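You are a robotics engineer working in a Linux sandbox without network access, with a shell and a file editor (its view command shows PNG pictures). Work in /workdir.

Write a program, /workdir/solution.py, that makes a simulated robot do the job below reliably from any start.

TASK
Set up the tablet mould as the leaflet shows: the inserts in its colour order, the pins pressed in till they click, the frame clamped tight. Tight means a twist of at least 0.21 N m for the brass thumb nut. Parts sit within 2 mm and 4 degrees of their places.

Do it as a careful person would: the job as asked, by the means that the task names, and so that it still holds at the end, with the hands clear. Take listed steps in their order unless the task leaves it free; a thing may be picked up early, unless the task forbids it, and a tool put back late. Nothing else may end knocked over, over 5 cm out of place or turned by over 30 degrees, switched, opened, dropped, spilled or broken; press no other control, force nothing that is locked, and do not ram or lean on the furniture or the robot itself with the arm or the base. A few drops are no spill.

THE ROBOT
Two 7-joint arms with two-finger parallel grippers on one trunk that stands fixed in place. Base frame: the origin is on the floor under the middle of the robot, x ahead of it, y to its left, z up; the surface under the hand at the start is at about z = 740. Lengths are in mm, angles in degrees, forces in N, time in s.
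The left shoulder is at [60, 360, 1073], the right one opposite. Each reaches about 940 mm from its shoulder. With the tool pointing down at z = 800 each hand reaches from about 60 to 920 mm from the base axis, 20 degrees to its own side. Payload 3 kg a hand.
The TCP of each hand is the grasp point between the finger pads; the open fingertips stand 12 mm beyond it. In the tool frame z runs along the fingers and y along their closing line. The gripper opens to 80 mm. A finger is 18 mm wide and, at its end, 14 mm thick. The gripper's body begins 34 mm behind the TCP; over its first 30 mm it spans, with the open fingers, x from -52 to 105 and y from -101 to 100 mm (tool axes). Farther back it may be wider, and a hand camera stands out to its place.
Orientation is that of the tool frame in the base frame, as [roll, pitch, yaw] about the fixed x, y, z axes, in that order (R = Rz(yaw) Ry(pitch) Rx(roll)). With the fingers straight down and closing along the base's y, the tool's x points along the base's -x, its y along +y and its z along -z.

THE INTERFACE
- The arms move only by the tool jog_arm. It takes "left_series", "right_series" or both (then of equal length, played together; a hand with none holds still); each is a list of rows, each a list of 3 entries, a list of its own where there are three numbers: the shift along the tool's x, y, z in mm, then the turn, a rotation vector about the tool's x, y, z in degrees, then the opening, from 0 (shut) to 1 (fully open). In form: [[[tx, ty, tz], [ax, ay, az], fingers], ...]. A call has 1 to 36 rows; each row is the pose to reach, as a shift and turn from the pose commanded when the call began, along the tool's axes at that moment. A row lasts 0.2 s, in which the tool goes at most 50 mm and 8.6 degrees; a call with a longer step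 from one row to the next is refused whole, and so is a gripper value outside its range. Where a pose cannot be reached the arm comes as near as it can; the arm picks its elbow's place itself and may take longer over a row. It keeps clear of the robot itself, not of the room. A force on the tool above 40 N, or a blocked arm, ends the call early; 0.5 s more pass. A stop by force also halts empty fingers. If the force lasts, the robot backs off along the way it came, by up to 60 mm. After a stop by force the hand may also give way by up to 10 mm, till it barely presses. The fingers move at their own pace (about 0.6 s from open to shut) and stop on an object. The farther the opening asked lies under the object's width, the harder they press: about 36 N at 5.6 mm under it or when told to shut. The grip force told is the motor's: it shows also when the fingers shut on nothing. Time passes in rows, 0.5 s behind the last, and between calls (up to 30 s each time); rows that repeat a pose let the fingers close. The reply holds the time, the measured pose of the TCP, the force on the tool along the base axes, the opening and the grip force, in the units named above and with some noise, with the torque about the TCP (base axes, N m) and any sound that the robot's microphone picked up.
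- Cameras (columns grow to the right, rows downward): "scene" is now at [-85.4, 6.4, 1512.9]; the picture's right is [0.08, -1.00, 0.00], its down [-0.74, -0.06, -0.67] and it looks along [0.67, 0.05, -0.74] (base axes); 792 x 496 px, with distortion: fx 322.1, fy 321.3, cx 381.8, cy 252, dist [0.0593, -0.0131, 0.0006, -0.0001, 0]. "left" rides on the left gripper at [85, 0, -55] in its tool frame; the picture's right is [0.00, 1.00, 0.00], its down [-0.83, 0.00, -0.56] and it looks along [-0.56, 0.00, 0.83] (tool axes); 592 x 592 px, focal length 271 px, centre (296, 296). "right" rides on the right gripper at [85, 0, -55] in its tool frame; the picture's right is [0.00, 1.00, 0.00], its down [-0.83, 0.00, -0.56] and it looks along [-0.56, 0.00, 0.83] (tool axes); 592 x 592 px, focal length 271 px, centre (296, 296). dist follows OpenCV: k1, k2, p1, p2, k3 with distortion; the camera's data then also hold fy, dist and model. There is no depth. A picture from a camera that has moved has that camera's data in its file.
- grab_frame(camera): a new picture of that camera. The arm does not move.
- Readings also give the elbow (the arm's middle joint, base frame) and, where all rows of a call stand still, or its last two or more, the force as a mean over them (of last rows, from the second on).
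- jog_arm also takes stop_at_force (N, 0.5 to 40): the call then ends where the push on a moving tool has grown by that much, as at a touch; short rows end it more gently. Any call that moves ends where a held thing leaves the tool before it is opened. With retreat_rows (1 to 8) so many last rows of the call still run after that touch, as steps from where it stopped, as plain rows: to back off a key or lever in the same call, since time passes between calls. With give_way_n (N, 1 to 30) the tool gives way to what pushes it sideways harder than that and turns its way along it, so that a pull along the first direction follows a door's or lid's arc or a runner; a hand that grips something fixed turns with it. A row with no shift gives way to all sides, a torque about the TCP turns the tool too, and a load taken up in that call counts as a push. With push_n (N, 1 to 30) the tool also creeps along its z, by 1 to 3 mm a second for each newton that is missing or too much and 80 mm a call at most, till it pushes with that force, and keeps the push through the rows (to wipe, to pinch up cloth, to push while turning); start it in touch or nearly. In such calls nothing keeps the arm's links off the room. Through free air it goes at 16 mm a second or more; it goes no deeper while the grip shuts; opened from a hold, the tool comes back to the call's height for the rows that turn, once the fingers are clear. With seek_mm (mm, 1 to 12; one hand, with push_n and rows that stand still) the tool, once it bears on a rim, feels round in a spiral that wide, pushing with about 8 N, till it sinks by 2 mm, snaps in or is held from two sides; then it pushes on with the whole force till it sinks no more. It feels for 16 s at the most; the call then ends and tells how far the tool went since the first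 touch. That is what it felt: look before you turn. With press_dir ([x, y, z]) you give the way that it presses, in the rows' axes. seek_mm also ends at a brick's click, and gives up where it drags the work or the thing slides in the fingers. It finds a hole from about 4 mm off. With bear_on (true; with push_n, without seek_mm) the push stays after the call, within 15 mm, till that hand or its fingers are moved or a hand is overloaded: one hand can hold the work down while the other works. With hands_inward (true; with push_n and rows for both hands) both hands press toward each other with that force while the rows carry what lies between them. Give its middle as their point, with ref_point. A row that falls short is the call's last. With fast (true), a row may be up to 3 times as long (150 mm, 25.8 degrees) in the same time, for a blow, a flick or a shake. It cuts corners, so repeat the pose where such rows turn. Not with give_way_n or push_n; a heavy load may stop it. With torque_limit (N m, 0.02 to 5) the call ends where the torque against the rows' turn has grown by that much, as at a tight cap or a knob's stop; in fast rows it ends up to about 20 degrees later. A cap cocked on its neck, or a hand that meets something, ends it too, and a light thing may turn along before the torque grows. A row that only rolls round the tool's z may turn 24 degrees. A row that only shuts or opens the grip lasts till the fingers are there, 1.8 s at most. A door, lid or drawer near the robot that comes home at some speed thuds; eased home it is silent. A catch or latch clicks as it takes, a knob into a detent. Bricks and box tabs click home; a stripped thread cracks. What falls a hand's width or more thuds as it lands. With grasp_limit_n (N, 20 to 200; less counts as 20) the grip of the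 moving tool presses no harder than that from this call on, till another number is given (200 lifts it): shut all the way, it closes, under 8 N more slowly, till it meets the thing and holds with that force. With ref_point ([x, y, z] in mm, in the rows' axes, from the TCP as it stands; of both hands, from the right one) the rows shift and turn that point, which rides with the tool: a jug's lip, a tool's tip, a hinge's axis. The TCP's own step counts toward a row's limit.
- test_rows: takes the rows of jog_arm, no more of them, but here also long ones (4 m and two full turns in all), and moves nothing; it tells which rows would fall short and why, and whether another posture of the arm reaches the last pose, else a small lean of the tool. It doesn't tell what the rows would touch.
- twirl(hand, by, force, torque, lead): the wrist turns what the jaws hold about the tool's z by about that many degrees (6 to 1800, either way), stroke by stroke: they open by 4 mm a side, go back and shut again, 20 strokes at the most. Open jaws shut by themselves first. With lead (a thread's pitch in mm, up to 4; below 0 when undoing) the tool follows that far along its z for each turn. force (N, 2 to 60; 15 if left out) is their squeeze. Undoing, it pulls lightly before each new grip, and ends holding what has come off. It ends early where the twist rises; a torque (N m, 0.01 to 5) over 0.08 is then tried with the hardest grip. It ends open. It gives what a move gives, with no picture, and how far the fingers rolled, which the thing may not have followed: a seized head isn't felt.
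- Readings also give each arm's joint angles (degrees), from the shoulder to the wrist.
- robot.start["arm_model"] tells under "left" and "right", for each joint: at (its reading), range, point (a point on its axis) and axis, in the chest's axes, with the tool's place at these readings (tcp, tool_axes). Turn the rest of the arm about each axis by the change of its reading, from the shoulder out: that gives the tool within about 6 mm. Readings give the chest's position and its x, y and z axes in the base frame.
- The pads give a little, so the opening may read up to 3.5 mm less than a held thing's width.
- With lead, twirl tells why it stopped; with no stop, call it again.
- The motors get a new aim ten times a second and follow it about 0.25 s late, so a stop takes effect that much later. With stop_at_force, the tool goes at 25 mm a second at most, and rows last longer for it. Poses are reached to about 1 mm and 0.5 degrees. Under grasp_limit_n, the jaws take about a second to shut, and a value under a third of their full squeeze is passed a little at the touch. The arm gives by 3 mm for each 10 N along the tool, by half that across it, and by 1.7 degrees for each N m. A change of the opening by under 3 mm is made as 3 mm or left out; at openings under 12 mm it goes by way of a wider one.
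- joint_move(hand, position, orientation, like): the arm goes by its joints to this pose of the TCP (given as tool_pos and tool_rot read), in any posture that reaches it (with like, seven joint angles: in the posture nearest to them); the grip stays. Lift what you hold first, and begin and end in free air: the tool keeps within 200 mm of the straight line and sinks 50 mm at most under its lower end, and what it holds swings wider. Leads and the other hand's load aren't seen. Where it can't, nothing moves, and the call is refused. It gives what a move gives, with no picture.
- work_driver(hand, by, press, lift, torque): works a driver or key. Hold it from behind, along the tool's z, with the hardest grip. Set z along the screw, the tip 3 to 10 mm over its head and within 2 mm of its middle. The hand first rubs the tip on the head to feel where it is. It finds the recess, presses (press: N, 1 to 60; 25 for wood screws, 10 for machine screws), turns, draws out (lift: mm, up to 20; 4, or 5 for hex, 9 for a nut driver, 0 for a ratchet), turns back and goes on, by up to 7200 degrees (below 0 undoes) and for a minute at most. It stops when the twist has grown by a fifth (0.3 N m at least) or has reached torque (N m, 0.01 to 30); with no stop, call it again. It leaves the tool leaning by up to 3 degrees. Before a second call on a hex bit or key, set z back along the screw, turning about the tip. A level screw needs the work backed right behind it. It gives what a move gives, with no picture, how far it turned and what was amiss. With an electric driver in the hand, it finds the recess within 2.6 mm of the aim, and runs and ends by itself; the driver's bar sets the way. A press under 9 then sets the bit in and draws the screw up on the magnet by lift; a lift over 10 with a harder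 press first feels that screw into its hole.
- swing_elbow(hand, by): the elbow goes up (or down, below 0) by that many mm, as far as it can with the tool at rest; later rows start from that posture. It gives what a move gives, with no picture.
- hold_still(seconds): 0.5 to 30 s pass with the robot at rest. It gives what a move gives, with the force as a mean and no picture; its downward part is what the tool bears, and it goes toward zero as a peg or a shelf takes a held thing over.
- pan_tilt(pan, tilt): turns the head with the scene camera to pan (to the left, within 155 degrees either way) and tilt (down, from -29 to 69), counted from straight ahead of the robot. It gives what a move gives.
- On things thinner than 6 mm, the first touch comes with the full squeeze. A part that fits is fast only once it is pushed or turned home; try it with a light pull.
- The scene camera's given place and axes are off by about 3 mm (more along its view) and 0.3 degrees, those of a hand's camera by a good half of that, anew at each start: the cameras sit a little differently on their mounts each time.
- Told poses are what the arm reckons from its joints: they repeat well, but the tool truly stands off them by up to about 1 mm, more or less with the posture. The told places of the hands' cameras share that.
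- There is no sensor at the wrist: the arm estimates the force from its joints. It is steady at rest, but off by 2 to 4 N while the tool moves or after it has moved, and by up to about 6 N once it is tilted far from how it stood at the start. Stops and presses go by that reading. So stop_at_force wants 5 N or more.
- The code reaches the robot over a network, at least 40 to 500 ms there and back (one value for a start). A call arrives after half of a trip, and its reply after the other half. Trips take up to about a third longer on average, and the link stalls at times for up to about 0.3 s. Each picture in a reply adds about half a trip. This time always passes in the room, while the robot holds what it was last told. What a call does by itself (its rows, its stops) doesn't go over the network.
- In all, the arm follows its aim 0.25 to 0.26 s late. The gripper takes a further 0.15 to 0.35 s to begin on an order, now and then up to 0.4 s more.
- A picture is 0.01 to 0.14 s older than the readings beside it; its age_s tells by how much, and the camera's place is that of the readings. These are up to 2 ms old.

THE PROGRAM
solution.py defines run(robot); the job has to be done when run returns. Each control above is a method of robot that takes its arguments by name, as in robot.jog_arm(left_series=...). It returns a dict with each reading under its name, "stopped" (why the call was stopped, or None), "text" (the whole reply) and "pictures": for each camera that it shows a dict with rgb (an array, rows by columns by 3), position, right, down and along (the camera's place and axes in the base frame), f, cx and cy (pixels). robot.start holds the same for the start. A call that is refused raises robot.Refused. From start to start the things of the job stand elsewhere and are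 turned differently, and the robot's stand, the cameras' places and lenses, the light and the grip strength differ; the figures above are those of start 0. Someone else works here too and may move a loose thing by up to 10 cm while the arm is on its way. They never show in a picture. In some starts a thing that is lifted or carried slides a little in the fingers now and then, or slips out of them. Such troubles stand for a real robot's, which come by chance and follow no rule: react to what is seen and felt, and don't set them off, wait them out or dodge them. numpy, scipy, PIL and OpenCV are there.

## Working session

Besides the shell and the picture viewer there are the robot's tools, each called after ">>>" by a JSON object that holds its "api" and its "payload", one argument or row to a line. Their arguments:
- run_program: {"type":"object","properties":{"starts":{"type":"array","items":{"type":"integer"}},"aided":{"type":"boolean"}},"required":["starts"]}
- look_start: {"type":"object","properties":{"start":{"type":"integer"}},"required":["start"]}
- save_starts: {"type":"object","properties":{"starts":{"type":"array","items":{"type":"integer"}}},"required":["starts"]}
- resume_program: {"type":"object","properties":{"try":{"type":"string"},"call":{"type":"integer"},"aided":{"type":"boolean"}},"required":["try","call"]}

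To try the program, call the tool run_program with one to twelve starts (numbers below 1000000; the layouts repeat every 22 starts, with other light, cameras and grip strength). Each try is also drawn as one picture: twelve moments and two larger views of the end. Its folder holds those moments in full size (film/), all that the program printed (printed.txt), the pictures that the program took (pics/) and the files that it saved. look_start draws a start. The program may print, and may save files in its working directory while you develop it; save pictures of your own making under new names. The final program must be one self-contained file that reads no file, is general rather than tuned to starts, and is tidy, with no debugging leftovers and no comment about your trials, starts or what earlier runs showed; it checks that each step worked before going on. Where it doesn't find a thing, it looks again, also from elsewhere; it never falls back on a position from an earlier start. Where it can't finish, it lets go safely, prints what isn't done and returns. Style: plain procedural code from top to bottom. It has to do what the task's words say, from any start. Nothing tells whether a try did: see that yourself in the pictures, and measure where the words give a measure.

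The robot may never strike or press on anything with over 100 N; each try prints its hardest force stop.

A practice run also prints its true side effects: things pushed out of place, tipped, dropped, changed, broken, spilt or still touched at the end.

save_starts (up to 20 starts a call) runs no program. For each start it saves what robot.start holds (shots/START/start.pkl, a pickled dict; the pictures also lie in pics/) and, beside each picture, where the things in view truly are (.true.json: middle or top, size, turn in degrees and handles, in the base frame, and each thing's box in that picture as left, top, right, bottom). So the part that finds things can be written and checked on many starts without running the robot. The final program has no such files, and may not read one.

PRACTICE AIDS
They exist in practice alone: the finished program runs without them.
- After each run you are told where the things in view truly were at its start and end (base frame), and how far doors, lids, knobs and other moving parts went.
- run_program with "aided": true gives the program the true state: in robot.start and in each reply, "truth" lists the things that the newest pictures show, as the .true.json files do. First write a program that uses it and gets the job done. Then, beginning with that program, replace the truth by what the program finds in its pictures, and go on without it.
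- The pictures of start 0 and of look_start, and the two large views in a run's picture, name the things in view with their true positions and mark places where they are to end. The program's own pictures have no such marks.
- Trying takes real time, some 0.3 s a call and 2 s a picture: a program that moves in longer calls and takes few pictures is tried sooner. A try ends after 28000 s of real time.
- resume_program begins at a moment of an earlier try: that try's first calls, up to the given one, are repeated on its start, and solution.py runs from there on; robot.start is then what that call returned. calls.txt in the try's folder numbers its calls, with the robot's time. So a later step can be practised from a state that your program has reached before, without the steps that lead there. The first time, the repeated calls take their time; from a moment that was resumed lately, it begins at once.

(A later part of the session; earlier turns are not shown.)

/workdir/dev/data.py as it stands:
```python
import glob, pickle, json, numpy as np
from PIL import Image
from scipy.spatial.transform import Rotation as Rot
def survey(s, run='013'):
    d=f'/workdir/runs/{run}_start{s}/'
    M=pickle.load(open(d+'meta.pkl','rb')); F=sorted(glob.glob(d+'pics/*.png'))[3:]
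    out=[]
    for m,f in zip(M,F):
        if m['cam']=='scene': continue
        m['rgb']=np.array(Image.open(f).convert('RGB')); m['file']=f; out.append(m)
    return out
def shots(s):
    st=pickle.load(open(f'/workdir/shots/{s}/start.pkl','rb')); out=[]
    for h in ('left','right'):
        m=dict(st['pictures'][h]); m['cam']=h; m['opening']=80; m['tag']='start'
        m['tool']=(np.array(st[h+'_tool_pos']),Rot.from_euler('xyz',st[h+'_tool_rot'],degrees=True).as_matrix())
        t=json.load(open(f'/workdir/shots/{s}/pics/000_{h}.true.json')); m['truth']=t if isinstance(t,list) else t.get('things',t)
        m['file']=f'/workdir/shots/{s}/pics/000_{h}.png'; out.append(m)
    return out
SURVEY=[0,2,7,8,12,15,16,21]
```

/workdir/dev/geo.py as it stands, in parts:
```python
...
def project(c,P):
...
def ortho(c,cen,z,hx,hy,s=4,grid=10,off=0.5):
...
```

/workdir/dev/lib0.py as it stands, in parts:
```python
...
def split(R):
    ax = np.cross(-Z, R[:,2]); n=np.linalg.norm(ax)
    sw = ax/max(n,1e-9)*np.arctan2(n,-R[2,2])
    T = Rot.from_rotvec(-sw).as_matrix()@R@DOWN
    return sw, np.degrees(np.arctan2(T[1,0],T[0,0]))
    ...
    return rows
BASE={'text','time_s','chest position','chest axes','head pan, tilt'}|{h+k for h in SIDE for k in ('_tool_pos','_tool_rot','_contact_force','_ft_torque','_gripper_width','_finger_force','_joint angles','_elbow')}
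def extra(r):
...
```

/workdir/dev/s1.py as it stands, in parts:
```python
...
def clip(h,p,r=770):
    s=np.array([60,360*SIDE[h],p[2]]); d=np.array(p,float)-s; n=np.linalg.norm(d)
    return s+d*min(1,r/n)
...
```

View /workdir/a.png

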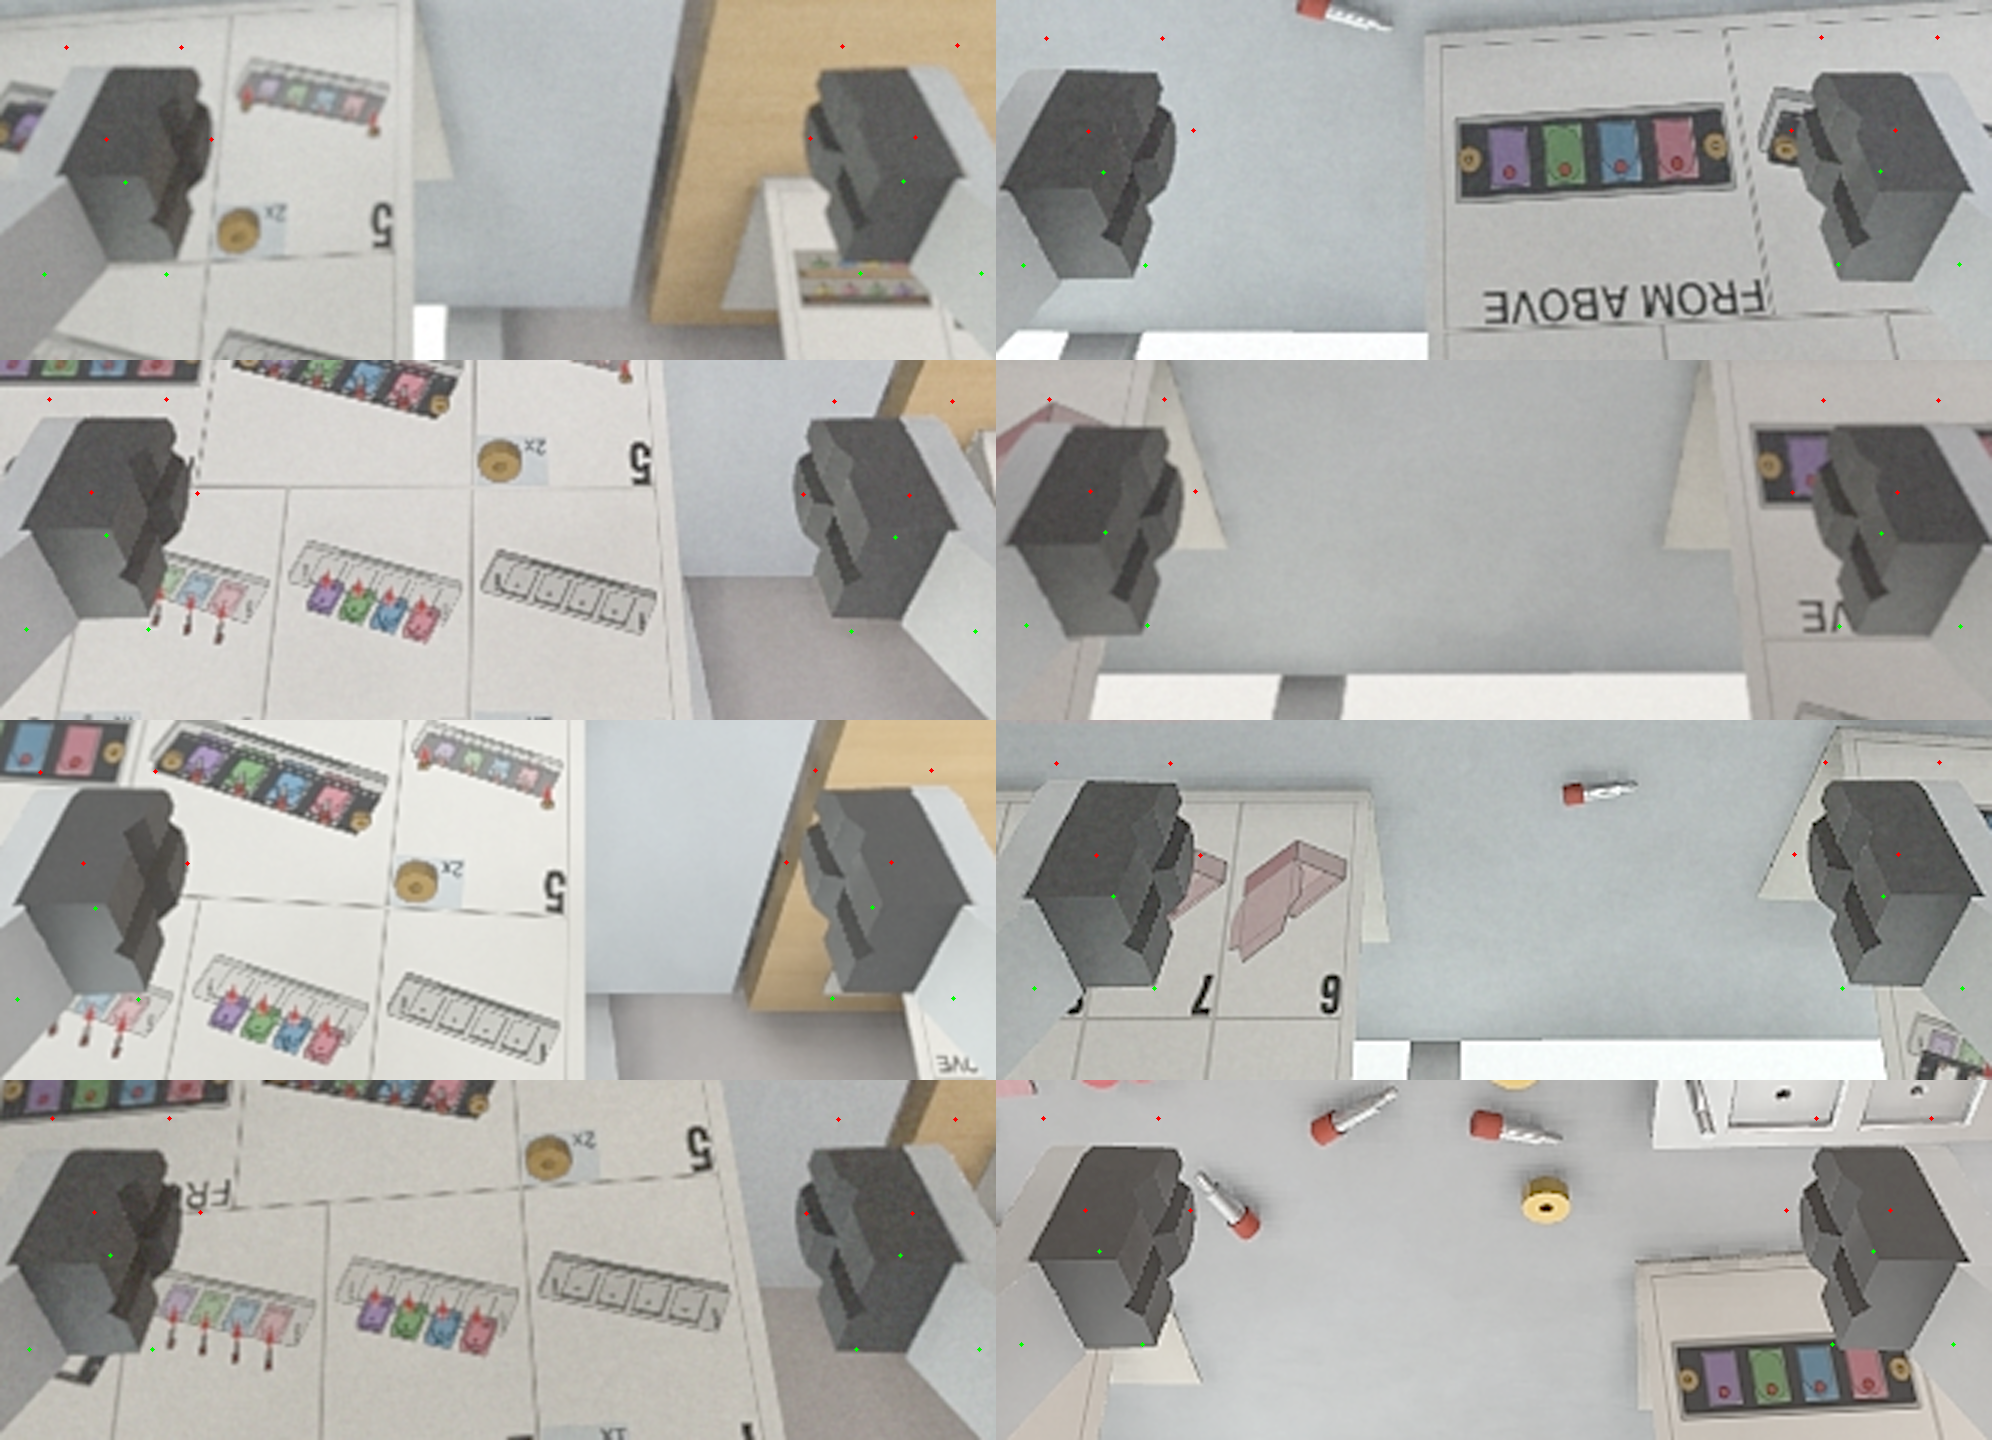

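```bash
cd /workdir; cat > /tmp/c.py <<'E'
import sys; sys.path.insert(0,'/workdir/dev')
from data import *; from geo import *
import cv2
rows=[]
for s in (0,2,12):
    ms=survey(s); r=[]
    for m in [x for x in ms if x['tag']=='carrier'][:3]:
        t=[t for t in m['truth'] if 'carrier' in t['name']][0]; c=np.array(t['centre'],float)
        y=c[1]+(-90 if m['cam']=='right' else 90)
        im=ortho(m,[c[0],y],762,65,85,s=3.8,grid=0); r.append(np.clip(im*(200/np.percentile(im,90)),0,255).astype(np.uint8))
    rows.append(np.hstack(r))
Image.fromarray(np.vstack(rows)).save('a.png')
# white references
for s in SURVEY:
    ms=survey(s)
    for h in ('left','right'):
        out=[]
        for m in [x for x in ms if x['cam']==h][:4]:
            im=m['rgb'].astype(float); b=np.median(im[545:,100:500].reshape(-1,3),0)
            f=[t for t in ms[2]['truth'] if 'clamp' in t['name']][0]['centre']
            X,Y=np.meshgrid(f[0]+np.arange(-70,200,5),f[1]+np.arange(-450,350,5)); uv=project(m,np.stack([X,Y,X*0+740],-1)).reshape(-1,2)
            uv=uv[(uv>0).all(1)&(uv[:,0]<591)&(uv[:,1]<370)].astype(int); P=im[uv[:,1],uv[:,0]]; P=P[(np.ptp(P,axis=1)<0.25*P.max(1))&(P.max(1)>70)]; t=np.median(P,0)
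            out.append('%3d %4.2f %4.2f|%3d %4.2f'%(b[1],b[0]/b[2],(t[0]/t[2])/(b[0]/b[2]),t[1],t[0]/t[2]))
        print(s,h[0],'   '.join(out))
E
python3 /tmp/c.py
```

```text
0 l 152 1.00 0.94|145 0.94   151 1.00 0.94|157 0.94    96 1.03 0.92|120 0.95   147 0.98 0.96|142 0.94
0 r 130 0.98 0.96|144 0.95   137 0.96 0.99|138 0.95   134 0.96 0.95|125 0.91   128 1.00 0.91|123 0.91
2 l 176 1.01 0.93|183 0.94   167 1.01 0.93|185 0.94   115 1.03 0.92|146 0.95   164 0.99 0.95|179 0.94
2 r 115 1.05 0.93|126 0.98   126 1.01 0.95|132 0.95   129 1.03 0.91|115 0.94   123 1.04 0.91|109 0.94
7 l 138 0.92 0.97|144 0.89   133 0.94 0.95|149 0.90   110 0.95 0.94|133 0.89   154 0.93 0.96|167 0.89
7 r 129 1.09 0.96|143 1.04   135 1.07 0.97|123 1.03   143 1.06 0.96|129 1.02   136 1.10 0.92|129 1.02
8 l 128 1.09 0.92|134 1.00   132 1.11 0.90|153 1.00    95 1.09 0.93|125 1.02   133 1.08 0.93|163 1.00
8 r 124 1.07 0.93|139 0.99   137 1.05 0.96|137 1.00   143 1.05 0.92|136 0.96   143 1.06 0.92|144 0.97
12 l 143 1.07 0.92|140 0.99   128 1.08 0.92|139 0.99    86 1.10 0.91|111 1.00   118 1.08 0.92|138 0.99
12 r 119 1.04 0.94|134 0.98   152 1.03 0.95|146 0.99   142 1.01 0.99|159 1.00   131 1.06 0.95|143 1.00
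15 l 140 1.14 0.90|145 1.02   130 1.15 0.89|145 1.02   111 1.13 0.94|135 1.05   149 1.11 0.93|157 1.03
15 r 127 1.15 0.90|143 1.04   124 1.10 0.94|130 1.04   143 1.10 0.93|134 1.02   130 1.12 0.92|125 1.03
16 l 157 1.10 0.91|166 1.00   149 1.08 0.94|164 1.01   109 1.09 0.92|146 1.01   167 1.06 0.96|172 1.02
16 r 117 1.04 0.95|130 0.98   145 1.01 0.99|135 0.99   129 1.02 0.95|129 0.97   131 1.04 0.91|124 0.94
21 l 155 1.01 0.93|150 0.95   139 1.03 0.93|151 0.96   121 1.03 0.95|139 0.99   144 1.02 0.94|153 0.96
21 r 135 1.09 0.95|136 1.04   148 1.07 0.98|128 1.05   145 1.07 0.94|119 1.01   139 1.12 0.91|121 1.02
```

View /workdir/a.png

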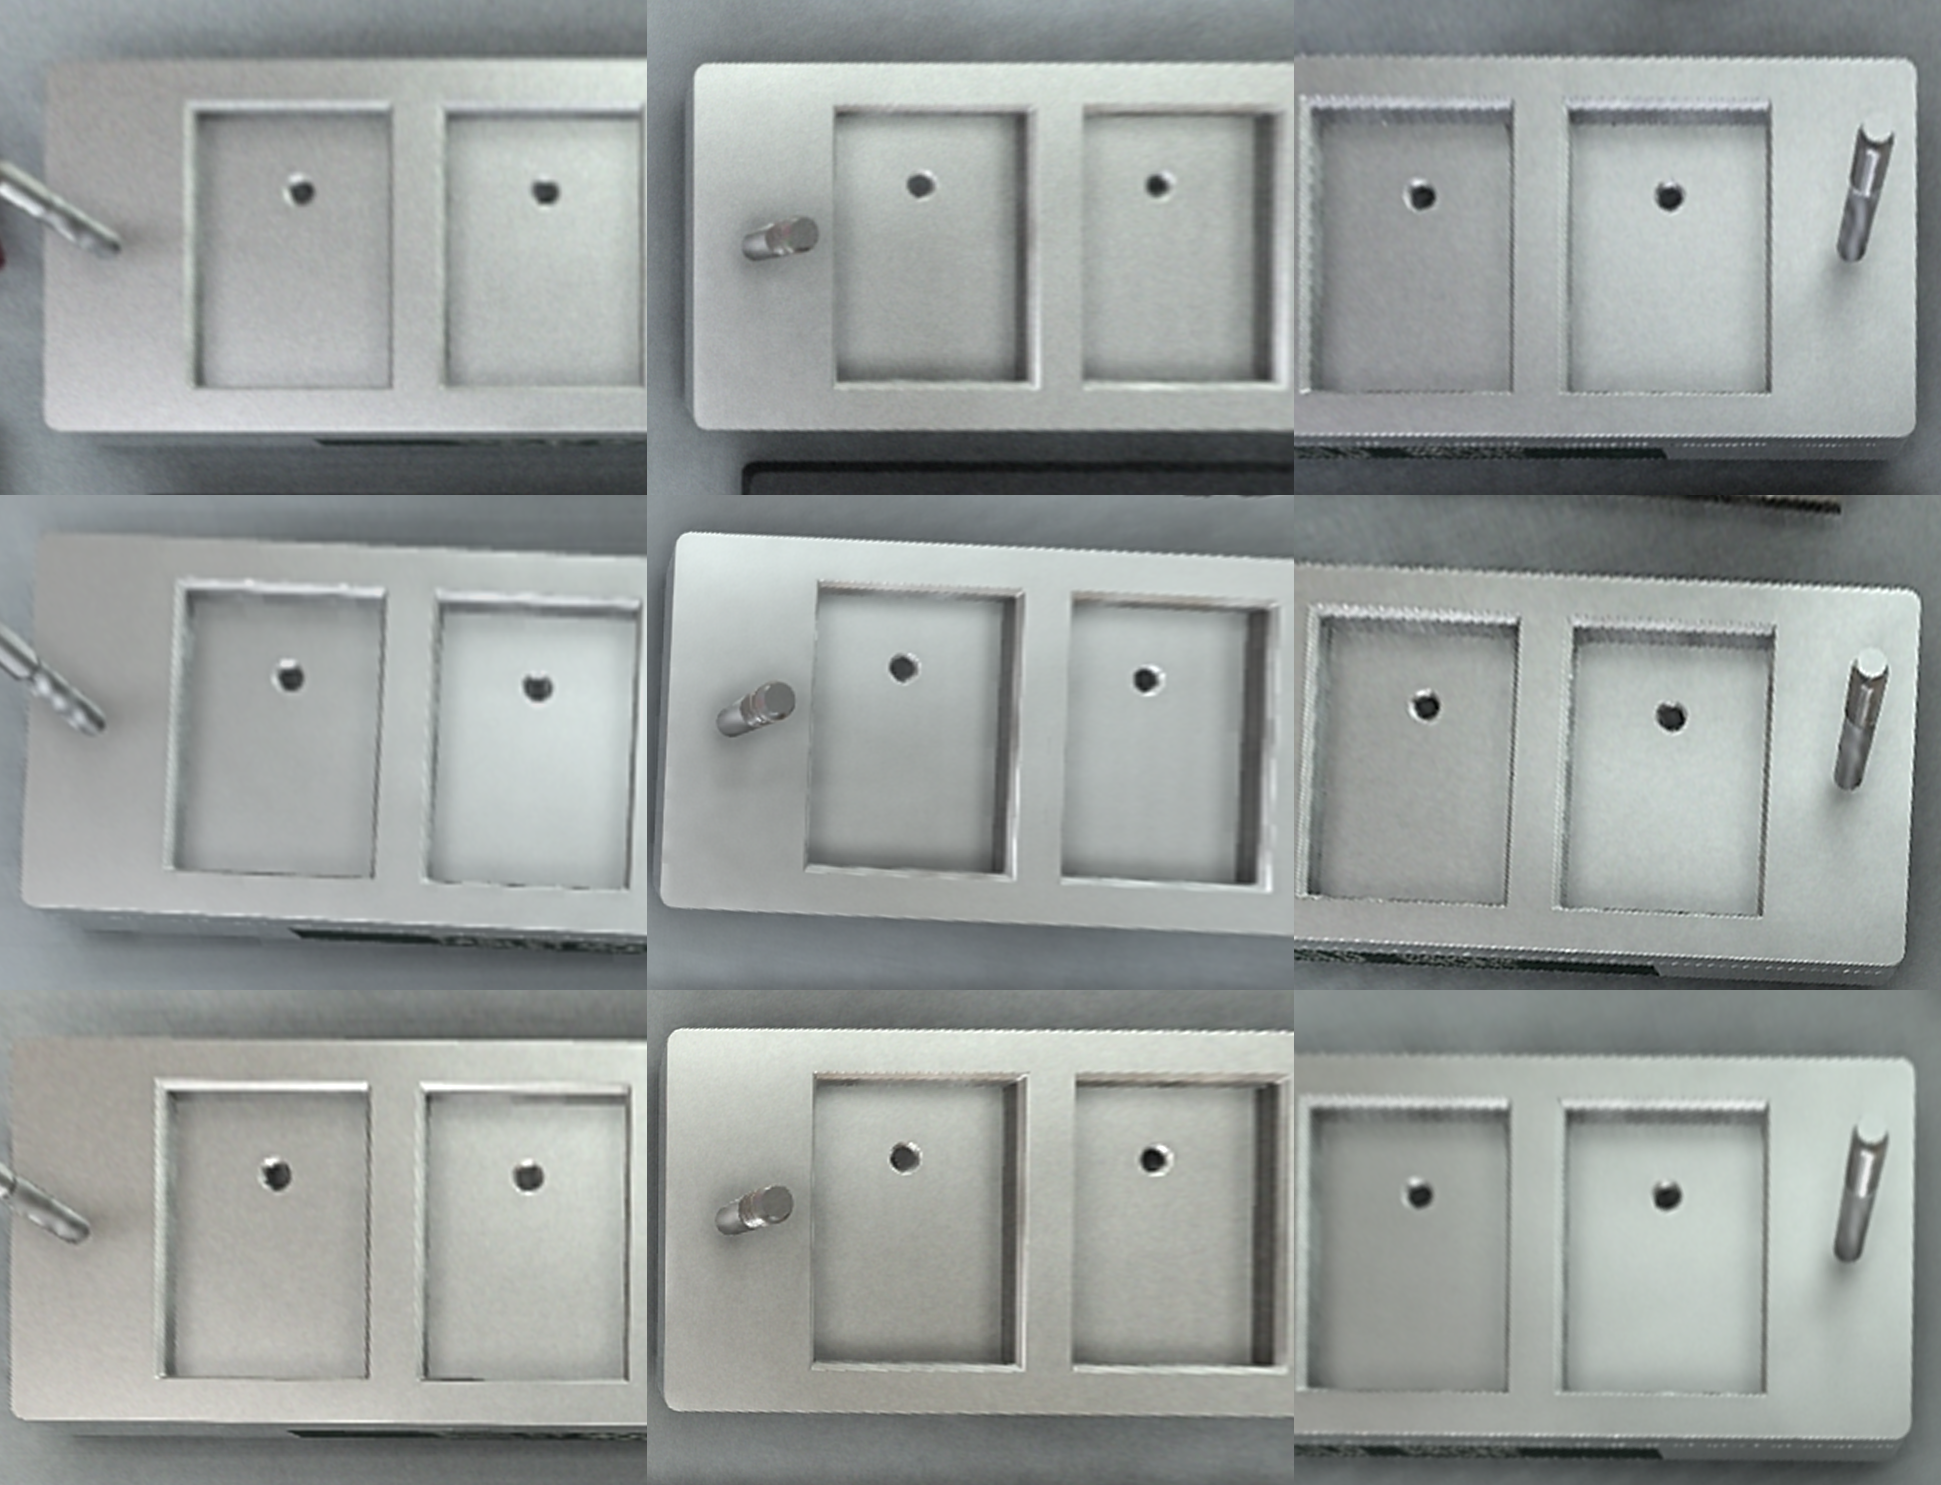

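```bash
cd /workdir; cat > dev/p1.py <<'E'
"""Set up the tablet mould: inserts, core pins, clamp frame, thumb nuts.

Lengths are in mm and angles in degrees. A thing is a dict with its kind, its
centre p and its axes R in the base frame. Things are found by fitting their
outlines to the pictures of the hand cameras.
"""
import itertools

import cv2
import numpy as np
from scipy.spatial.transform import Rotation

TABLE = 740.0
UP = np.array([0.0, 0.0, 1.0])
SIDE = {'left': 1, 'right': -1}
OTHER = {'left': 'right', 'right': 'left'}
HUE = {'red': 8, 'pink': -7, 'blue': 206, 'green': 106, 'purple': 270, 'brass': 42, 'wood': 33}
COLOURS = ('pink', 'blue', 'green', 'purple')

# Length, width and height. The x axis of an insert or the carrier points to the pin holes,
# that of a pin from its head to its tip.
SIZE = {'carrier': (99, 335, 22), 'frame': (86, 326, 10), 'block': (45, 160, 20),
        'insert': (74, 52, 18), 'nut': (28, 28, 16), 'pin': (52, 15, 15)}
POCKETS = (102, 34, -34, -102)
POCKET_DEPTH = 8
HOLE = 18
STUDS = (152, -152)
STUD_TOP = 55

state = {'robot': None, 'reply': None, 'opening': {}, 'gain': {}, 'mount': {}, 'held': {},
         'things': [], 'fixed': None}


# ---------------------------------------------------------------- geometry

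def turn(axis, angle):
    return Rotation.from_euler(axis, angle, degrees=True).as_matrix()


def rotvec(R):
    return Rotation.from_matrix(R).as_rotvec(degrees=True)


def matrix(vector):
    return Rotation.from_rotvec(vector, degrees=True).as_matrix()


def norm(v):
    return np.linalg.norm(v, axis=-1)


def heading(v):
    return np.degrees(np.arctan2(v[1], v[0]))


def wrap(angle):
    return (angle + 180) % 360 - 180


def grid(*axes):
    return np.stack(np.meshgrid(*axes, indexing='ij'), -1).astype(float)


def points(thing, local):
    return thing['p'] + np.asarray(local, float) @ thing['R'].T


def lying(kind, xy, yaw, colour=None):
    """A thing that lies flat on the table."""
    return {'kind': kind, 'colour': colour, 'R': turn('z', yaw),
            'p': np.array([xy[0], xy[1], TABLE + SIZE[kind][2] / 2])}


def oblong(length, width, y=0.0, corner=0.0):
    """Corners of a rectangle, anticlockwise, with points along its sides."""
    a, b = length / 2, width / 2
    ends = np.array([[a, corner - b], [a, b - corner], [a - corner, b], [corner - a, b],
                     [-a, b - corner], [-a, corner - b], [corner - a, -b], [a - corner, -b]])
    sides = [np.linspace(p, q, int(np.ceil(norm(q - p) / 20)), endpoint=False)
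             for p, q in zip(ends, np.roll(ends, -1, 0))]
    return np.vstack(sides) + [0, y]


def ring(radius, count, x=0.0, y=0.0):
    angle = (np.arange(count) + 0.5) * 2 * np.pi / count
    return np.stack([x + radius * np.cos(angle), y + radius * np.sin(angle)], -1)


def level(loop, z):
    return np.column_stack([loop, np.broadcast_to(z, len(loop))])


def prism(loop, low, high):
    return np.vstack([level(loop, low), level(loop, high)])


OUTLINE = {'carrier': oblong(99, 335, corner=3), 'frame': oblong(86, 326, corner=3),
           'block': oblong(45, 160, corner=2), 'insert': oblong(74, 52, corner=1.5),
           'nut': ring(14, 10)}
WINDOWS = [oblong(66, 46, y)[::-1] for y in POCKETS]
RIMS = [oblong(77, 55, y)[::-1] for y in POCKETS]
PIN_HEAD = prism(ring(7.5, 20), -26, -12)[:, [2, 0, 1]]
PIN_STEM = ((-10, 13, 4.5), (15, 25, 3.0))
PIN_TIP = 26


# ---------------------------------------------------------------- pictures

def project(view, P):
    d = (P - view['C']) @ view['M'].T
    return view['c'] + view['f'] * d[..., :2] / np.maximum(d[..., 2:], 1.0)


def rays(view, uv):
    d = (np.asarray(uv, float) - view['c']) / view['f']
    return np.concatenate([d, np.ones_like(d[..., :1])], -1) @ view['M']


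def on_plane(view, uv, z):
    d = rays(view, uv)
    return view['C'] + d * (z - view['C'][2]) / np.minimum(d[..., 2:], -0.01)


def sample(image, uv):
    """Values of an image at a list or a table of pixels; 0 outside."""
    table = np.atleast_2d(np.clip(uv[..., 0], -9, 9999)), np.atleast_2d(np.clip(uv[..., 1], -9, 9999))
    values = cv2.remap(image, table[0].astype(np.float32), table[1].astype(np.float32), cv2.INTER_LINEAR)
    return values.reshape(uv.shape[:-1] + image.shape[2:])


def hide(view, solid):
    hull = cv2.convexHull(np.clip(project(view, solid), -5000, 5000).astype(np.int32))
    cv2.fillConvexPoly(view['free'], hull, 0)
    cv2.polylines(view['free'], [hull], True, 0, 5)


def make_view(picture, hand, p, R, opening):
    """A picture with its camera, balanced to a grey table, and the pixels that the hand leaves free."""
    image = cv2.GaussianBlur(picture['rgb'].astype(np.float32), (0, 0), 0.8)
    view = {'hand': hand, 'p': p, 'R': R, 'f': picture['f'], 'channels': {},
            'c': np.array([picture['cx'], picture['cy']]) - 0.5,
            'C': np.array(picture['position']) + R @ state['mount'].get(hand, np.zeros(3)),
            'M': np.array([picture[key] for key in ('right', 'down', 'along')], float),
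            'free': np.zeros(image.shape[:2], np.float32)}
    view['free'][4:500, 4:-4] = 1
    for side in (1, -1):
        for y, z in (((-1, 15), (-10, 10)), ((5, 21), (-20, 0)), ((7, 28), (-40, -18))):
            hide(view, points(view, grid((-11, 11), side * (opening / 2 + np.array(y)), z).reshape(-1, 3)))
    if hand not in state['gain']:
        state['gain'][hand] = 128 / table_colour(view, image)
    view['image'] = image * state['gain'][hand].astype(np.float32)
    return view


def table_colour(view, image):
    """The most common grey in the working area."""
    uv = project(view, grid(np.arange(520, 800, 5), np.arange(-400, 400, 5), [TABLE]).reshape(-1, 3))
    rgb = sample(image, uv)[sample(view['free'], uv) > 0.9]
    rgb = rgb[(np.ptp(rgb, axis=1) < 0.25 * rgb.max(1)) & (rgb.max(1) > 60)]
    warmth = np.log(rgb[:, 0] / rgb[:, 2])
    mode = np.percentile(warmth, 30)
    for _ in range(5):
        near = abs(warmth - mode) < 0.025
        mode = warmth[near].mean()
    return np.median(rgb[near], 0)


def channel(view, name):
    """How light or dark each pixel is, or how strongly it shows a named colour."""
    if name not in view['channels']:
        r, g, b = cv2.split(view['image'])
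        if name in HUE:
            chroma = (r - (g + b) / 2 + 0.866j * (g - b)) * np.exp(-1j * np.radians(HUE[name]))
            values = np.maximum(chroma.real - 1.5 * abs(chroma.imag), 0)
        else:
            values = (r + g + b) / (-3 if name == 'dark' else 3)
        view['channels'][name] = values.astype(np.float32)
    return view['channels'][name]


def coloured(view, name, share):
    """Mask of the pixels in which a colour makes up this share of the brightness."""
    return (channel(view, name) > share * (view['image'].max(2) + 15)) & (view['free'] > 0)


def blobs(mask, least=6):
    count, labels, stats, _ = cv2.connectedComponentsWithStats(mask.astype(np.uint8))
    return [np.argwhere(labels == k)[:, ::-1].astype(float) for k in range(1, count) if stats[k, 4] >= least]


# ---------------------------------------------------------------- outlines and their fit

def closed(loop):
    return loop, np.roll(loop, -1, 0)


def hull_edges(view, solid):
    order = cv2.convexHull(project(view, solid).astype(np.float32), clockwise=True, returnPoints=False)
    return closed(solid[order[:, 0]])


def wall_edges(thing, view, loop):
    """Silhouette of upright walls: the foot of those that face the camera, the top of the others."""
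    a, b = closed(loop)
    along, eye = b - a, ((view['C'] - thing['p']) @ thing['R'])[:2] - a
    z = np.sign(along[:, 0] * eye[:, 1] - along[:, 1] * eye[:, 0]) * SIZE[thing['kind']][2] / 2
    return points(thing, level(a, z)), points(thing, level(b, z))


def edges(thing, view):
    """The edges that a thing shows: (starts, ends), channel, whether the channel falls outward."""
    kind = thing['kind']
    if kind == 'pad':
        return [((points(thing, PAD[:, 0]), points(thing, PAD[:, 1])), 'dark', True)]
    if kind == 'pin':
        axis = thing['R'][:, 0]
        side = np.cross(view['C'] - thing['p'], axis)
        side /= norm(side)
        lines = np.array([[thing['p'] + axis * s + side * r * sign for s in (a, b)]
                          for a, b, r in PIN_STEM for sign in (1, -1)])
        return [(hull_edges(view, points(thing, PIN_HEAD)), 'red', True),
                ((lines[:, 0], lines[:, 1]), 'light', False)]
    top = SIZE[kind][2] / 2
    if kind == 'frame':
        return [(wall_edges(thing, view, loop), 'dark', True) for loop in [OUTLINE[kind]] + WINDOWS]
    if kind != 'carrier':
        return [(hull_edges(view, points(thing, prism(OUTLINE[kind], -top, top))), thing['colour'], True)]
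    found = [(closed(points(thing, level(OUTLINE[kind], top))), 'light', True)]
    if thing.get('framed'):
        return found + [(wall_edges(frame_seat(thing), view, OUTLINE['frame']), 'dark', True)]
    for k, y in enumerate(POCKETS):
        if k in thing.get('filled', {}):
            found += edges(insert_seat(thing, k, thing['filled'][k], sunk=False), view)
        else:
            found.append((closed(points(thing, level(RIMS[k], top))), 'light', False))
            found.append((closed(points(thing, level(ring(3.2, 12, HOLE, y), top - POCKET_DEPTH))), 'dark', True))
    return found


def probe(thing, view, reach):
    """Points on the visible edges, their normals in the picture, and the contrast across them."""
    steps = np.arange(-reach - 1, reach + 1.01, 0.5)
    found = []
    for (A, B), name, signed in edges(thing, view):
        along = project(view, B) - project(view, A)
        length = np.clip(norm(along), 1e-6, 90)
        ends = np.cumsum(length)
        at = np.arange(1, ends[-1], 2.5)
        k = np.searchsorted(ends, at)
        P = B[k] + (A - B)[k] * ((ends[k] - at) / length[k])[:, None]
        normal = along[k, ::-1] * [-1, 1] / np.maximum(norm(along[k]), 1e-6)[:, None]
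        across = project(view, P)[:, None] + steps[:, None] * normal[:, None]
        if len(P) == 0:
            continue
        seen = sample(view['free'], across).min(1) > 0.9
        values = sample(channel(view, name), across)
        fall = (values[:, :-4] - values[:, 4:]) / (30 if name in HUE else 16)
        found.append((P[seen], normal[seen], (fall if signed else abs(fall))[seen], seen))
    return [np.concatenate(part) for part in zip(*found)] if found else None


def match(thing, views):
    """Share of a thing's visible outline that the pictures confirm; 0 if little of it is in view."""
    hits = []
    for view in views:
        found = probe(thing, view, 0.5)
        if found and found[3].mean() > 0.3:
            hits.append(np.clip(found[2].max(1), 0, 1))
    return np.concatenate(hits).mean() if hits else 0.0


FLAT = (50, 50, 0.3, 0.05, 0.05, 50)


def fit(thing, views, slack=FLAT, reaches=(8, 6, 4, 3, 2, 2)):
    """Move a thing onto its edges in the pictures.

    slack tells how far it may be off along and about its own axes, reaches how many pixels
    away each round looks for the edges.
    """
    thing, moved = dict(thing), np.zeros(6)
    stiffness = np.diag(1 / np.array(slack, float) ** 2)
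    for reach in reaches:
        H, g = stiffness.copy(), -stiffness @ moved
        for view in views:
            found = probe(thing, view, reach)
            if not found or len(found[0]) == 0:
                continue
            P, normal, fall, _ = found
            offsets = np.arange(-reach, reach + 0.01, 0.5)
            weights = np.maximum(fall * np.exp(-0.5 * (offsets / reach) ** 2), 1e-6)
            best = offsets[weights.argmax(1)]
            weights = np.maximum(fall, 1e-6) ** 3 * (abs(offsets - best[:, None]) <= 1)
            gap = weights @ offsets / weights.sum(1)
            trust = np.clip(fall.max(1), 0, 1) ** 2 / (1 + (2 * gap / reach) ** 2) ** 2 / 4
            d = (P - view['C']) @ view['M'].T
            pull = np.column_stack([normal, -(normal * d[:, :2]).sum(1) / d[:, 2]]) * view['f'] / d[:, 2:]
            pull = pull @ view['M'] @ thing['R']
            J = np.hstack([pull, np.radians(np.cross((P - thing['p']) @ thing['R'], pull))])
            H += J.T @ (J * trust[:, None])
            g += J.T @ (gap * trust)
        step = np.linalg.solve(H, g)
        moved += step
        thing['p'] = thing['p'] + thing['R'] @ step[:3]
        thing['R'] = thing['R'] @ matrix(step[3:])
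    thing['match'] = match(thing, views)
    return thing


def best_of(things):
    return max(things, key=lambda thing: thing['match'], default=None)


def scan(thing, view, yaws, size=256, cell=3.0):
    """The likeliest places of a large thing around where it is given, by correlating edge directions."""
    z = thing['p'][2] + SIZE[thing['kind']][2] / 2
    span = (np.arange(size) - size // 2) * cell
    uv = project(view, grid(thing['p'][0] + span, thing['p'][1] + span, [z])[:, :, 0])
    free = cv2.erode(sample(view['free'], uv), np.ones((3, 3))) > 0.9
    if thing['kind'] == 'carrier' and not thing.get('framed'):
        free &= cv2.erode(sample(channel(view, 'light'), uv), np.ones((5, 5))) > 55
    spectra, places = {}, []
    for yaw in yaws:
        total = 0
        turned = dict(thing, R=turn('z', yaw))
        kernels = {}
        for (A, B), name, signed in edges(turned, view):
            a, b = ((on_plane(view, project(view, P), z) - thing['p'])[:, :2] / cell for P in (A, B))
            at = np.round(np.linspace(a, b, 8, endpoint=False)).astype(int) % size
            along = (b - a) @ [1, 1j]
            inward = 1j * along / np.maximum(abs(along), 1e-6)
            kernel = kernels.setdefault((name, signed), np.zeros((size, size), complex))
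            np.add.at(kernel, (at[..., 0], at[..., 1]), abs(along) * inward ** (2 - signed))
        for (name, signed), kernel in kernels.items():
            if (name, signed) not in spectra:
                dx, dy = np.gradient(cv2.GaussianBlur(sample(channel(view, name), uv), (0, 0), 0.7))
                slope = (dx + 1j * dy) / (np.hypot(dx, dy) + 4) * free
                spectra[name, signed] = np.fft.fft2(slope ** (2 - signed))
            total = total + spectra[name, signed] * np.conj(np.fft.fft2(kernel))
        score = np.fft.ifft2(total).real
        i, j = np.unravel_index(score.argmax(), score.shape)
        places.append((score[i, j], dict(turned, p=thing['p'] + [span[i], span[j], 0])))
    return [place for _, place in sorted(places, key=lambda pair: -pair[0])[:4]]


# ---------------------------------------------------------------- where the parts belong

def insert_seat(carrier, k, colour, sunk=True):
    height = SIZE['carrier'][2] / 2 + SIZE['insert'][2] / 2 - POCKET_DEPTH
    return {'kind': 'insert', 'colour': colour, 'R': carrier['R'], 'p': points(carrier, [0, POCKETS[k], height])}


def frame_seat(carrier):
    height = SIZE['carrier'][2] / 2 + SIZE['insert'][2] - POCKET_DEPTH + SIZE['frame'][2] / 2
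    return {'kind': 'frame', 'colour': None, 'R': carrier['R'], 'p': points(carrier, [0, 0, height])}
E
cat > /tmp/pad.py <<'E'
import sys; sys.path.insert(0,'/workdir/dev')
from data import *; import p1; from p1 import *
np.set_printoptions(precision=2,suppress=True,linewidth=150)
def V(m):
    p1.state['gain'].pop(m['cam'],None); p1.state['gain'][m['cam']]=np.ones(3)
    v=make_view(m,m['cam'],*m['tool'],80); return v
m=shots(0)[1]; v=V(m)
px=lambda x,y:np.array([(x-996)/3+130-0.5,y/3+350-0.5])
def bp(uv,ax,val):
    d=rays(v,uv)@v['R']; c=(v['C']-v['p'])@v['R']; return c+d*(val-c[ax])/d[ax]
a=bp(px(1822,73),2,9);b=bp(px(1905,73),2,9);c=bp(px(1972,188),2,9);d=bp(px(1910,281),0,9);e=bp(px(1838,279),0,9);f=bp(px(1822,232),0,9)
print(a,b,c,d,e,f)
a=bp(px(1158,73),2,9);b=bp(px(1066,70),2,9);c=bp(px(1003,187),2,9);d=bp(px(1064,278),0,9);e=bp(px(1133,278),0,9);f=bp(px(1151,232),0,9)
print(a,b,c,d,e,f)
E
python3 /tmp/pad.py
```

```text
[ 6.21 39.65  9.  ] [ 6.2  49.64  9.  ] [-17.42  65.5    9.  ] [  9.    38.35 -17.14] [  9.    31.81 -16.95] [  9.    31.84 -12.46]
[  6.26 -40.11   9.  ] [  6.81 -50.99   9.  ] [-17.06 -66.61   9.  ] [  9.   -39.33 -16.81] [  9.   -32.98 -16.82] [  9.   -32.86 -12.42]
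```

```bash
cd /workdir; cat >> /tmp/pad.py <<'E'
print()
for pts in ([(1822,73),(1905,73),(1972,188),(1955,190),(1910,281),(1838,279),(1822,232)],[(1158,73),(1066,70),(1003,187),(1020,190),(1064,278),(1133,278),(1151,232)]):
    for ax,val in ((0,8.7),(0,-8.7),(2,-9)):
        print(ax,val,*[bp(px(*p),ax,val).round(1) for p in pts])
E
python3 /tmp/pad.py
```

```text
[ 6.21 39.65  9.  ] [ 6.2  49.64  9.  ] [-17.42  65.5    9.  ] [  9.    38.35 -17.14] [  9.    31.81 -16.95] [  9.    31.84 -12.46]
[  6.26 -40.11   9.  ] [  6.81 -50.99   9.  ] [-17.06 -66.61   9.  ] [  9.   -39.33 -16.81] [  9.   -32.98 -16.82] [  9.   -32.86 -12.42]

0 8.7 [ 8.7 38.4  6.9] [ 8.7 48.1  6.9] [ 8.7 48.8 -7.7] [ 8.7 46.9 -7.9] [  8.7  38.5 -17. ] [  8.7  31.9 -16.8] [  8.7  32.  -12.3]
0 -8.7 [-8.7 47.2 21.4] [-8.7 59.1 21.4] [-8.7 59.9  3.4] [-8.7 57.7  3.2] [-8.7 47.3 -8. ] [-8.7 39.2 -7.8] [-8.7 39.3 -2.3]
2 -9 [27.9 28.7 -9. ] [27.9 35.9 -9. ] [10.8 47.4 -9. ] [10.5 45.8 -9. ] [-6.8 46.3 -9. ] [-6.4 38.3 -9. ] [ 3.  34.4 -9. ]
0 8.7 [  8.7 -38.9   7. ] [  8.7 -49.8   7.4] [  8.7 -49.7  -7.5] [  8.7 -47.8  -7.8] [  8.7 -39.5 -16.7] [  8.7 -33.1 -16.7] [  8.7 -33.  -12.2]
0 -8.7 [ -8.7 -47.8  21.4] [ -8.7 -61.2  22. ] [ -8.7 -61.1   3.7] [ -8.7 -58.8   3.2] [ -8.7 -48.6  -7.6] [ -8.7 -40.8  -7.6] [ -8.7 -40.6  -2.2]
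2 -9 [ 27.9 -29.   -9. ] [ 28.3 -36.8  -9. ] [ 11.1 -48.1  -9. ] [ 10.6 -46.6  -9. ] [ -6.  -47.2  -9. ] [ -6.1 -39.6  -9. ] [  3.1 -35.4  -9. ]
```

```bash
cd /workdir; python3 - <<'E'
s=open('dev/p1.py').read()
s=s.replace("PIN_TIP = 26\n","""PIN_TIP = 26
# Edges of one open finger pad as the hand's camera sees them, in the tool frame.
PAD = np.array([[[8.7, 48.5, 7.1], [8.7, 41, 7.1]], [[-8.7, 40, -3], [-8.7, 40, -7]],
                [[-8.7, 41, -7.7], [-8.7, 47, -7.7]], [[8.7, 49.1, -6.5], [8.7, 49.1, 6]]])
PADS = np.vstack([PAD, PAD[:, ::-1] * [1, -1, 1]])
""").replace("points(thing, PAD[:, 0]), points(thing, PAD[:, 1])","points(thing, PADS[:, 0]), points(thing, PADS[:, 1])")
s+='''

def mount_error(view):
    """How far the camera sits off its told place, judged by the open finger pads."""
    view = dict(view, free=np.ones_like(view['free']))
    pads = {'kind': 'pad', 'p': view['p'], 'R': view['R']}
    starts = [dict(pads, p=points(pads, [x, y, 0])) for x in (-2, 0, 2) for y in (-2, 0, 2)]
    pads = best_of(fit(start, [view], (4, 4, 4, 1e-3, 1e-3, 1e-3), (5, 4, 3, 2, 2)) for start in starts)
    return (view['p'] - pads['p']) @ view['R'], pads['match']
'''
open('dev/p1.py','w').write(s)
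E
cat > /tmp/pad.py <<'E'
import sys; sys.path.insert(0,'/workdir/dev')
from data import *; import p1; from p1 import *
np.set_printoptions(precision=2,suppress=True,linewidth=150)
def V(m):
    p1.state['gain'][m['cam']]=np.ones(3)
    v=make_view(m,m['cam'],*m['tool'],80); return v
E=[];res=[]
for s in range(26):
    for m in shots(s):
        v=V(m); e,q=mount_error(v); E.append([*e,q,*((v['C']-v['p'])@v['R']-[85,0,-55])])
        v['C']=v['C']+v['R']@e; v['free'][:]=1; r=[]
        P0=p1.PADS
        for k in range(8):
            p1.PADS=P0[k:k+1]; f=probe({'kind':'pad','p':v['p'],'R':v['R']},v,3); r.append((np.median(f[2].argmax(1))-6)/2)
        p1.PADS=P0; res.append(r)
E=np.array(E); print(E[:12]); print(E.mean(0),E.std(0),E[:,3].min()); print(E[::2].mean(0),E[1::2].mean(0)); print(np.mean(res,0),np.std(res,0))
for s in SURVEY[:4]:
    for h in SIDE:
        e=np.array([mount_error(V(m))[0] for m in survey(s) if m['cam']==h]); print(s,h,e.mean(0),e.std(0))
E
python3 /tmp/pad.py
```

```text
[[ 2.88  0.36 -3.84  1.    0.3  -1.7  -0.3 ]
 [-0.34  0.7   0.34  1.   -0.5   0.15 -1.  ]
 [ 1.36  1.12 -3.56  0.99 -1.3  -0.2   0.  ]
 [-2.01 -0.49  0.62  1.   -0.2   0.2  -1.  ]
 [-1.05 -1.01 -1.65  0.97  0.8   1.5  -0.1 ]
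 [-1.54 -0.48 -0.99  1.    0.6  -0.4  -1.2 ]
 [ 1.25  1.87 -1.72  0.97 -1.4  -0.7   0.1 ]
 [ 1.11 -1.22 -1.71  0.91 -0.1   0.85 -1.1 ]
 [-0.32  0.21 -0.78  0.9  -0.7   1.2   0.2 ]
 [ 1.86 -0.16 -2.64  0.96  0.8  -0.05 -0.6 ]
 [ 1.22 -1.37 -3.45  0.84 -0.81  1.45 -0.15]
 [-3.74  2.14  1.91  1.    0.5   0.1  -0.9 ]]
[-0.55 -0.09 -1.14  0.91  0.09  0.1  -0.51] [1.83 1.39 1.66 0.14 0.78 0.84 0.44] 0.4386478662490845
[-0.46 -0.06 -1.21  0.9   0.02  0.22 -0.12] [-0.64 -0.12 -1.06  0.93  0.15 -0.02 -0.9 ]
[ 0.38  0.48  0.    0.09  0.36  0.52 -0.11 -0.04] [0.86 0.87 1.04 0.35 0.77 0.55 1.15 0.28]
0 left [ 1.61  0.53 -2.98] [1.64 1.99 1.5 ]
0 right [-0.19  0.97  0.45] [0.28 0.26 0.21]
2 left [-0.89 -0.57 -1.29] [0.38 0.79 0.29]
2 right [-1.51 -0.64 -1.1 ] [0.17 0.3  0.17]
7 left [ 0.03 -0.72 -2.52] [1.85 0.73 1.54]
7 right [-3.02 -1.4  -0.51] [0.21 0.32 0.22]
8 left [-1.58 -2.22  0.51] [0.24 0.9  0.4 ]
8 right [-0.23  0.39 -0.89] [0.32 0.32 0.33]
```

```bash
cd /workdir; python3 - <<'E'
s=open('dev/p1.py').read()
s=s.replace("(30 if name in HUE else 16)","(16 if name == 'light' else 32)")
s=s.replace("starts = [dict(pads, p=points(pads, [x, y, 0])) for x in (-2, 0, 2) for y in (-2, 0, 2)]","starts = [dict(pads, p=points(pads, [x, y, x])) for x in (-2.5, 0, 2.5) for y in (-2.5, 0, 2.5)]")
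s=s.replace("(4, 4, 4, 1e-3, 1e-3, 1e-3), (5, 4, 3, 2, 2))","(4, 4, 4, 1e-3, 1e-3, 1e-3), (8, 6, 4, 3, 2, 2))")
open('dev/p1.py','w').write(s)
E
cat >> /tmp/pad.py <<'E'
def draw(v,thing,im,o,s,col=(255,0,0)):
    for (A,B),n,sg in edges(thing,v):
        for a,b in zip(project(v,A),project(v,B)):
            cv2.line(im,tuple(((a+0.5-o)*s).astype(int).tolist()),tuple(((b+0.5-o)*s).astype(int).tolist()),col,1)
rows=[]
for m in [survey(0)[0],survey(0)[3],survey(7)[0],survey(7)[4],shots(5)[0],shots(5)[1],survey(7)[1],survey(8)[0]]:
    v=V(m); e,q=mount_error(v); v['C']=v['C']+v['R']@e; print(e,q)
    im=cv2.resize(m['rgb'][360:460,130:462],None,fx=3,fy=3,interpolation=cv2.INTER_CUBIC); im=(255*(im/255)**0.6).astype(np.uint8)
    draw(v,{'kind':'pad','p':v['p'],'R':v['R']},im,np.array([130,360]),3); rows.append(im)
Image.fromarray(np.vstack([np.hstack(rows[i:i+2]) for i in range(0,8,2)])).save('a.png')
E
python3 /tmp/pad.py | tail -n +13
```

```text
[-0.48 -0.14 -1.63  0.94  0.09  0.1  -0.51] [1.84 1.38 1.91 0.05 0.78 0.84 0.44] 0.8287353515625
[-0.31 -0.15 -1.83  0.92  0.02  0.22 -0.12] [-0.65 -0.13 -1.44  0.95  0.15 -0.02 -0.9 ]
[ 0.05  0.69  0.24  0.03  0.15  0.5   0.22 -0.02] [0.42 0.55 0.72 0.32 0.4  0.34 0.75 0.14]
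0 left [ 2.62 -0.1  -4.04] [0.55 1.38 0.98]
0 right [-0.24  0.99  0.52] [0.2  0.27 0.23]
2 left [-0.87 -0.57 -1.44] [0.36 0.76 0.16]
2 right [-1.57 -0.69 -1.07] [0.15 0.32 0.16]
7 left [ 0.68 -1.05 -3.59] [0.65 0.22 0.21]
7 right [-3.03 -1.41 -0.51] [0.22 0.21 0.19]
8 left [-1.6  -2.24  0.52] [0.14 0.88 0.33]
8 right [-0.14  0.45 -1.04] [0.26 0.29 0.33]
[ 2.51  0.53 -4.45] 0.9166392
[ 3.21  0.54 -4.24] 0.99643105
[ 0.98 -1.12 -3.58] 0.97532487
[ 0.77 -0.8  -3.48] 0.8544253
[ 1.26 -1.37 -4.24] 0.9253733
[-3.75  2.13  1.85] 0.9725713
[-3.04 -1.24 -0.44] 1.0
[-1.87 -2.63  0.15] 0.8804598
```

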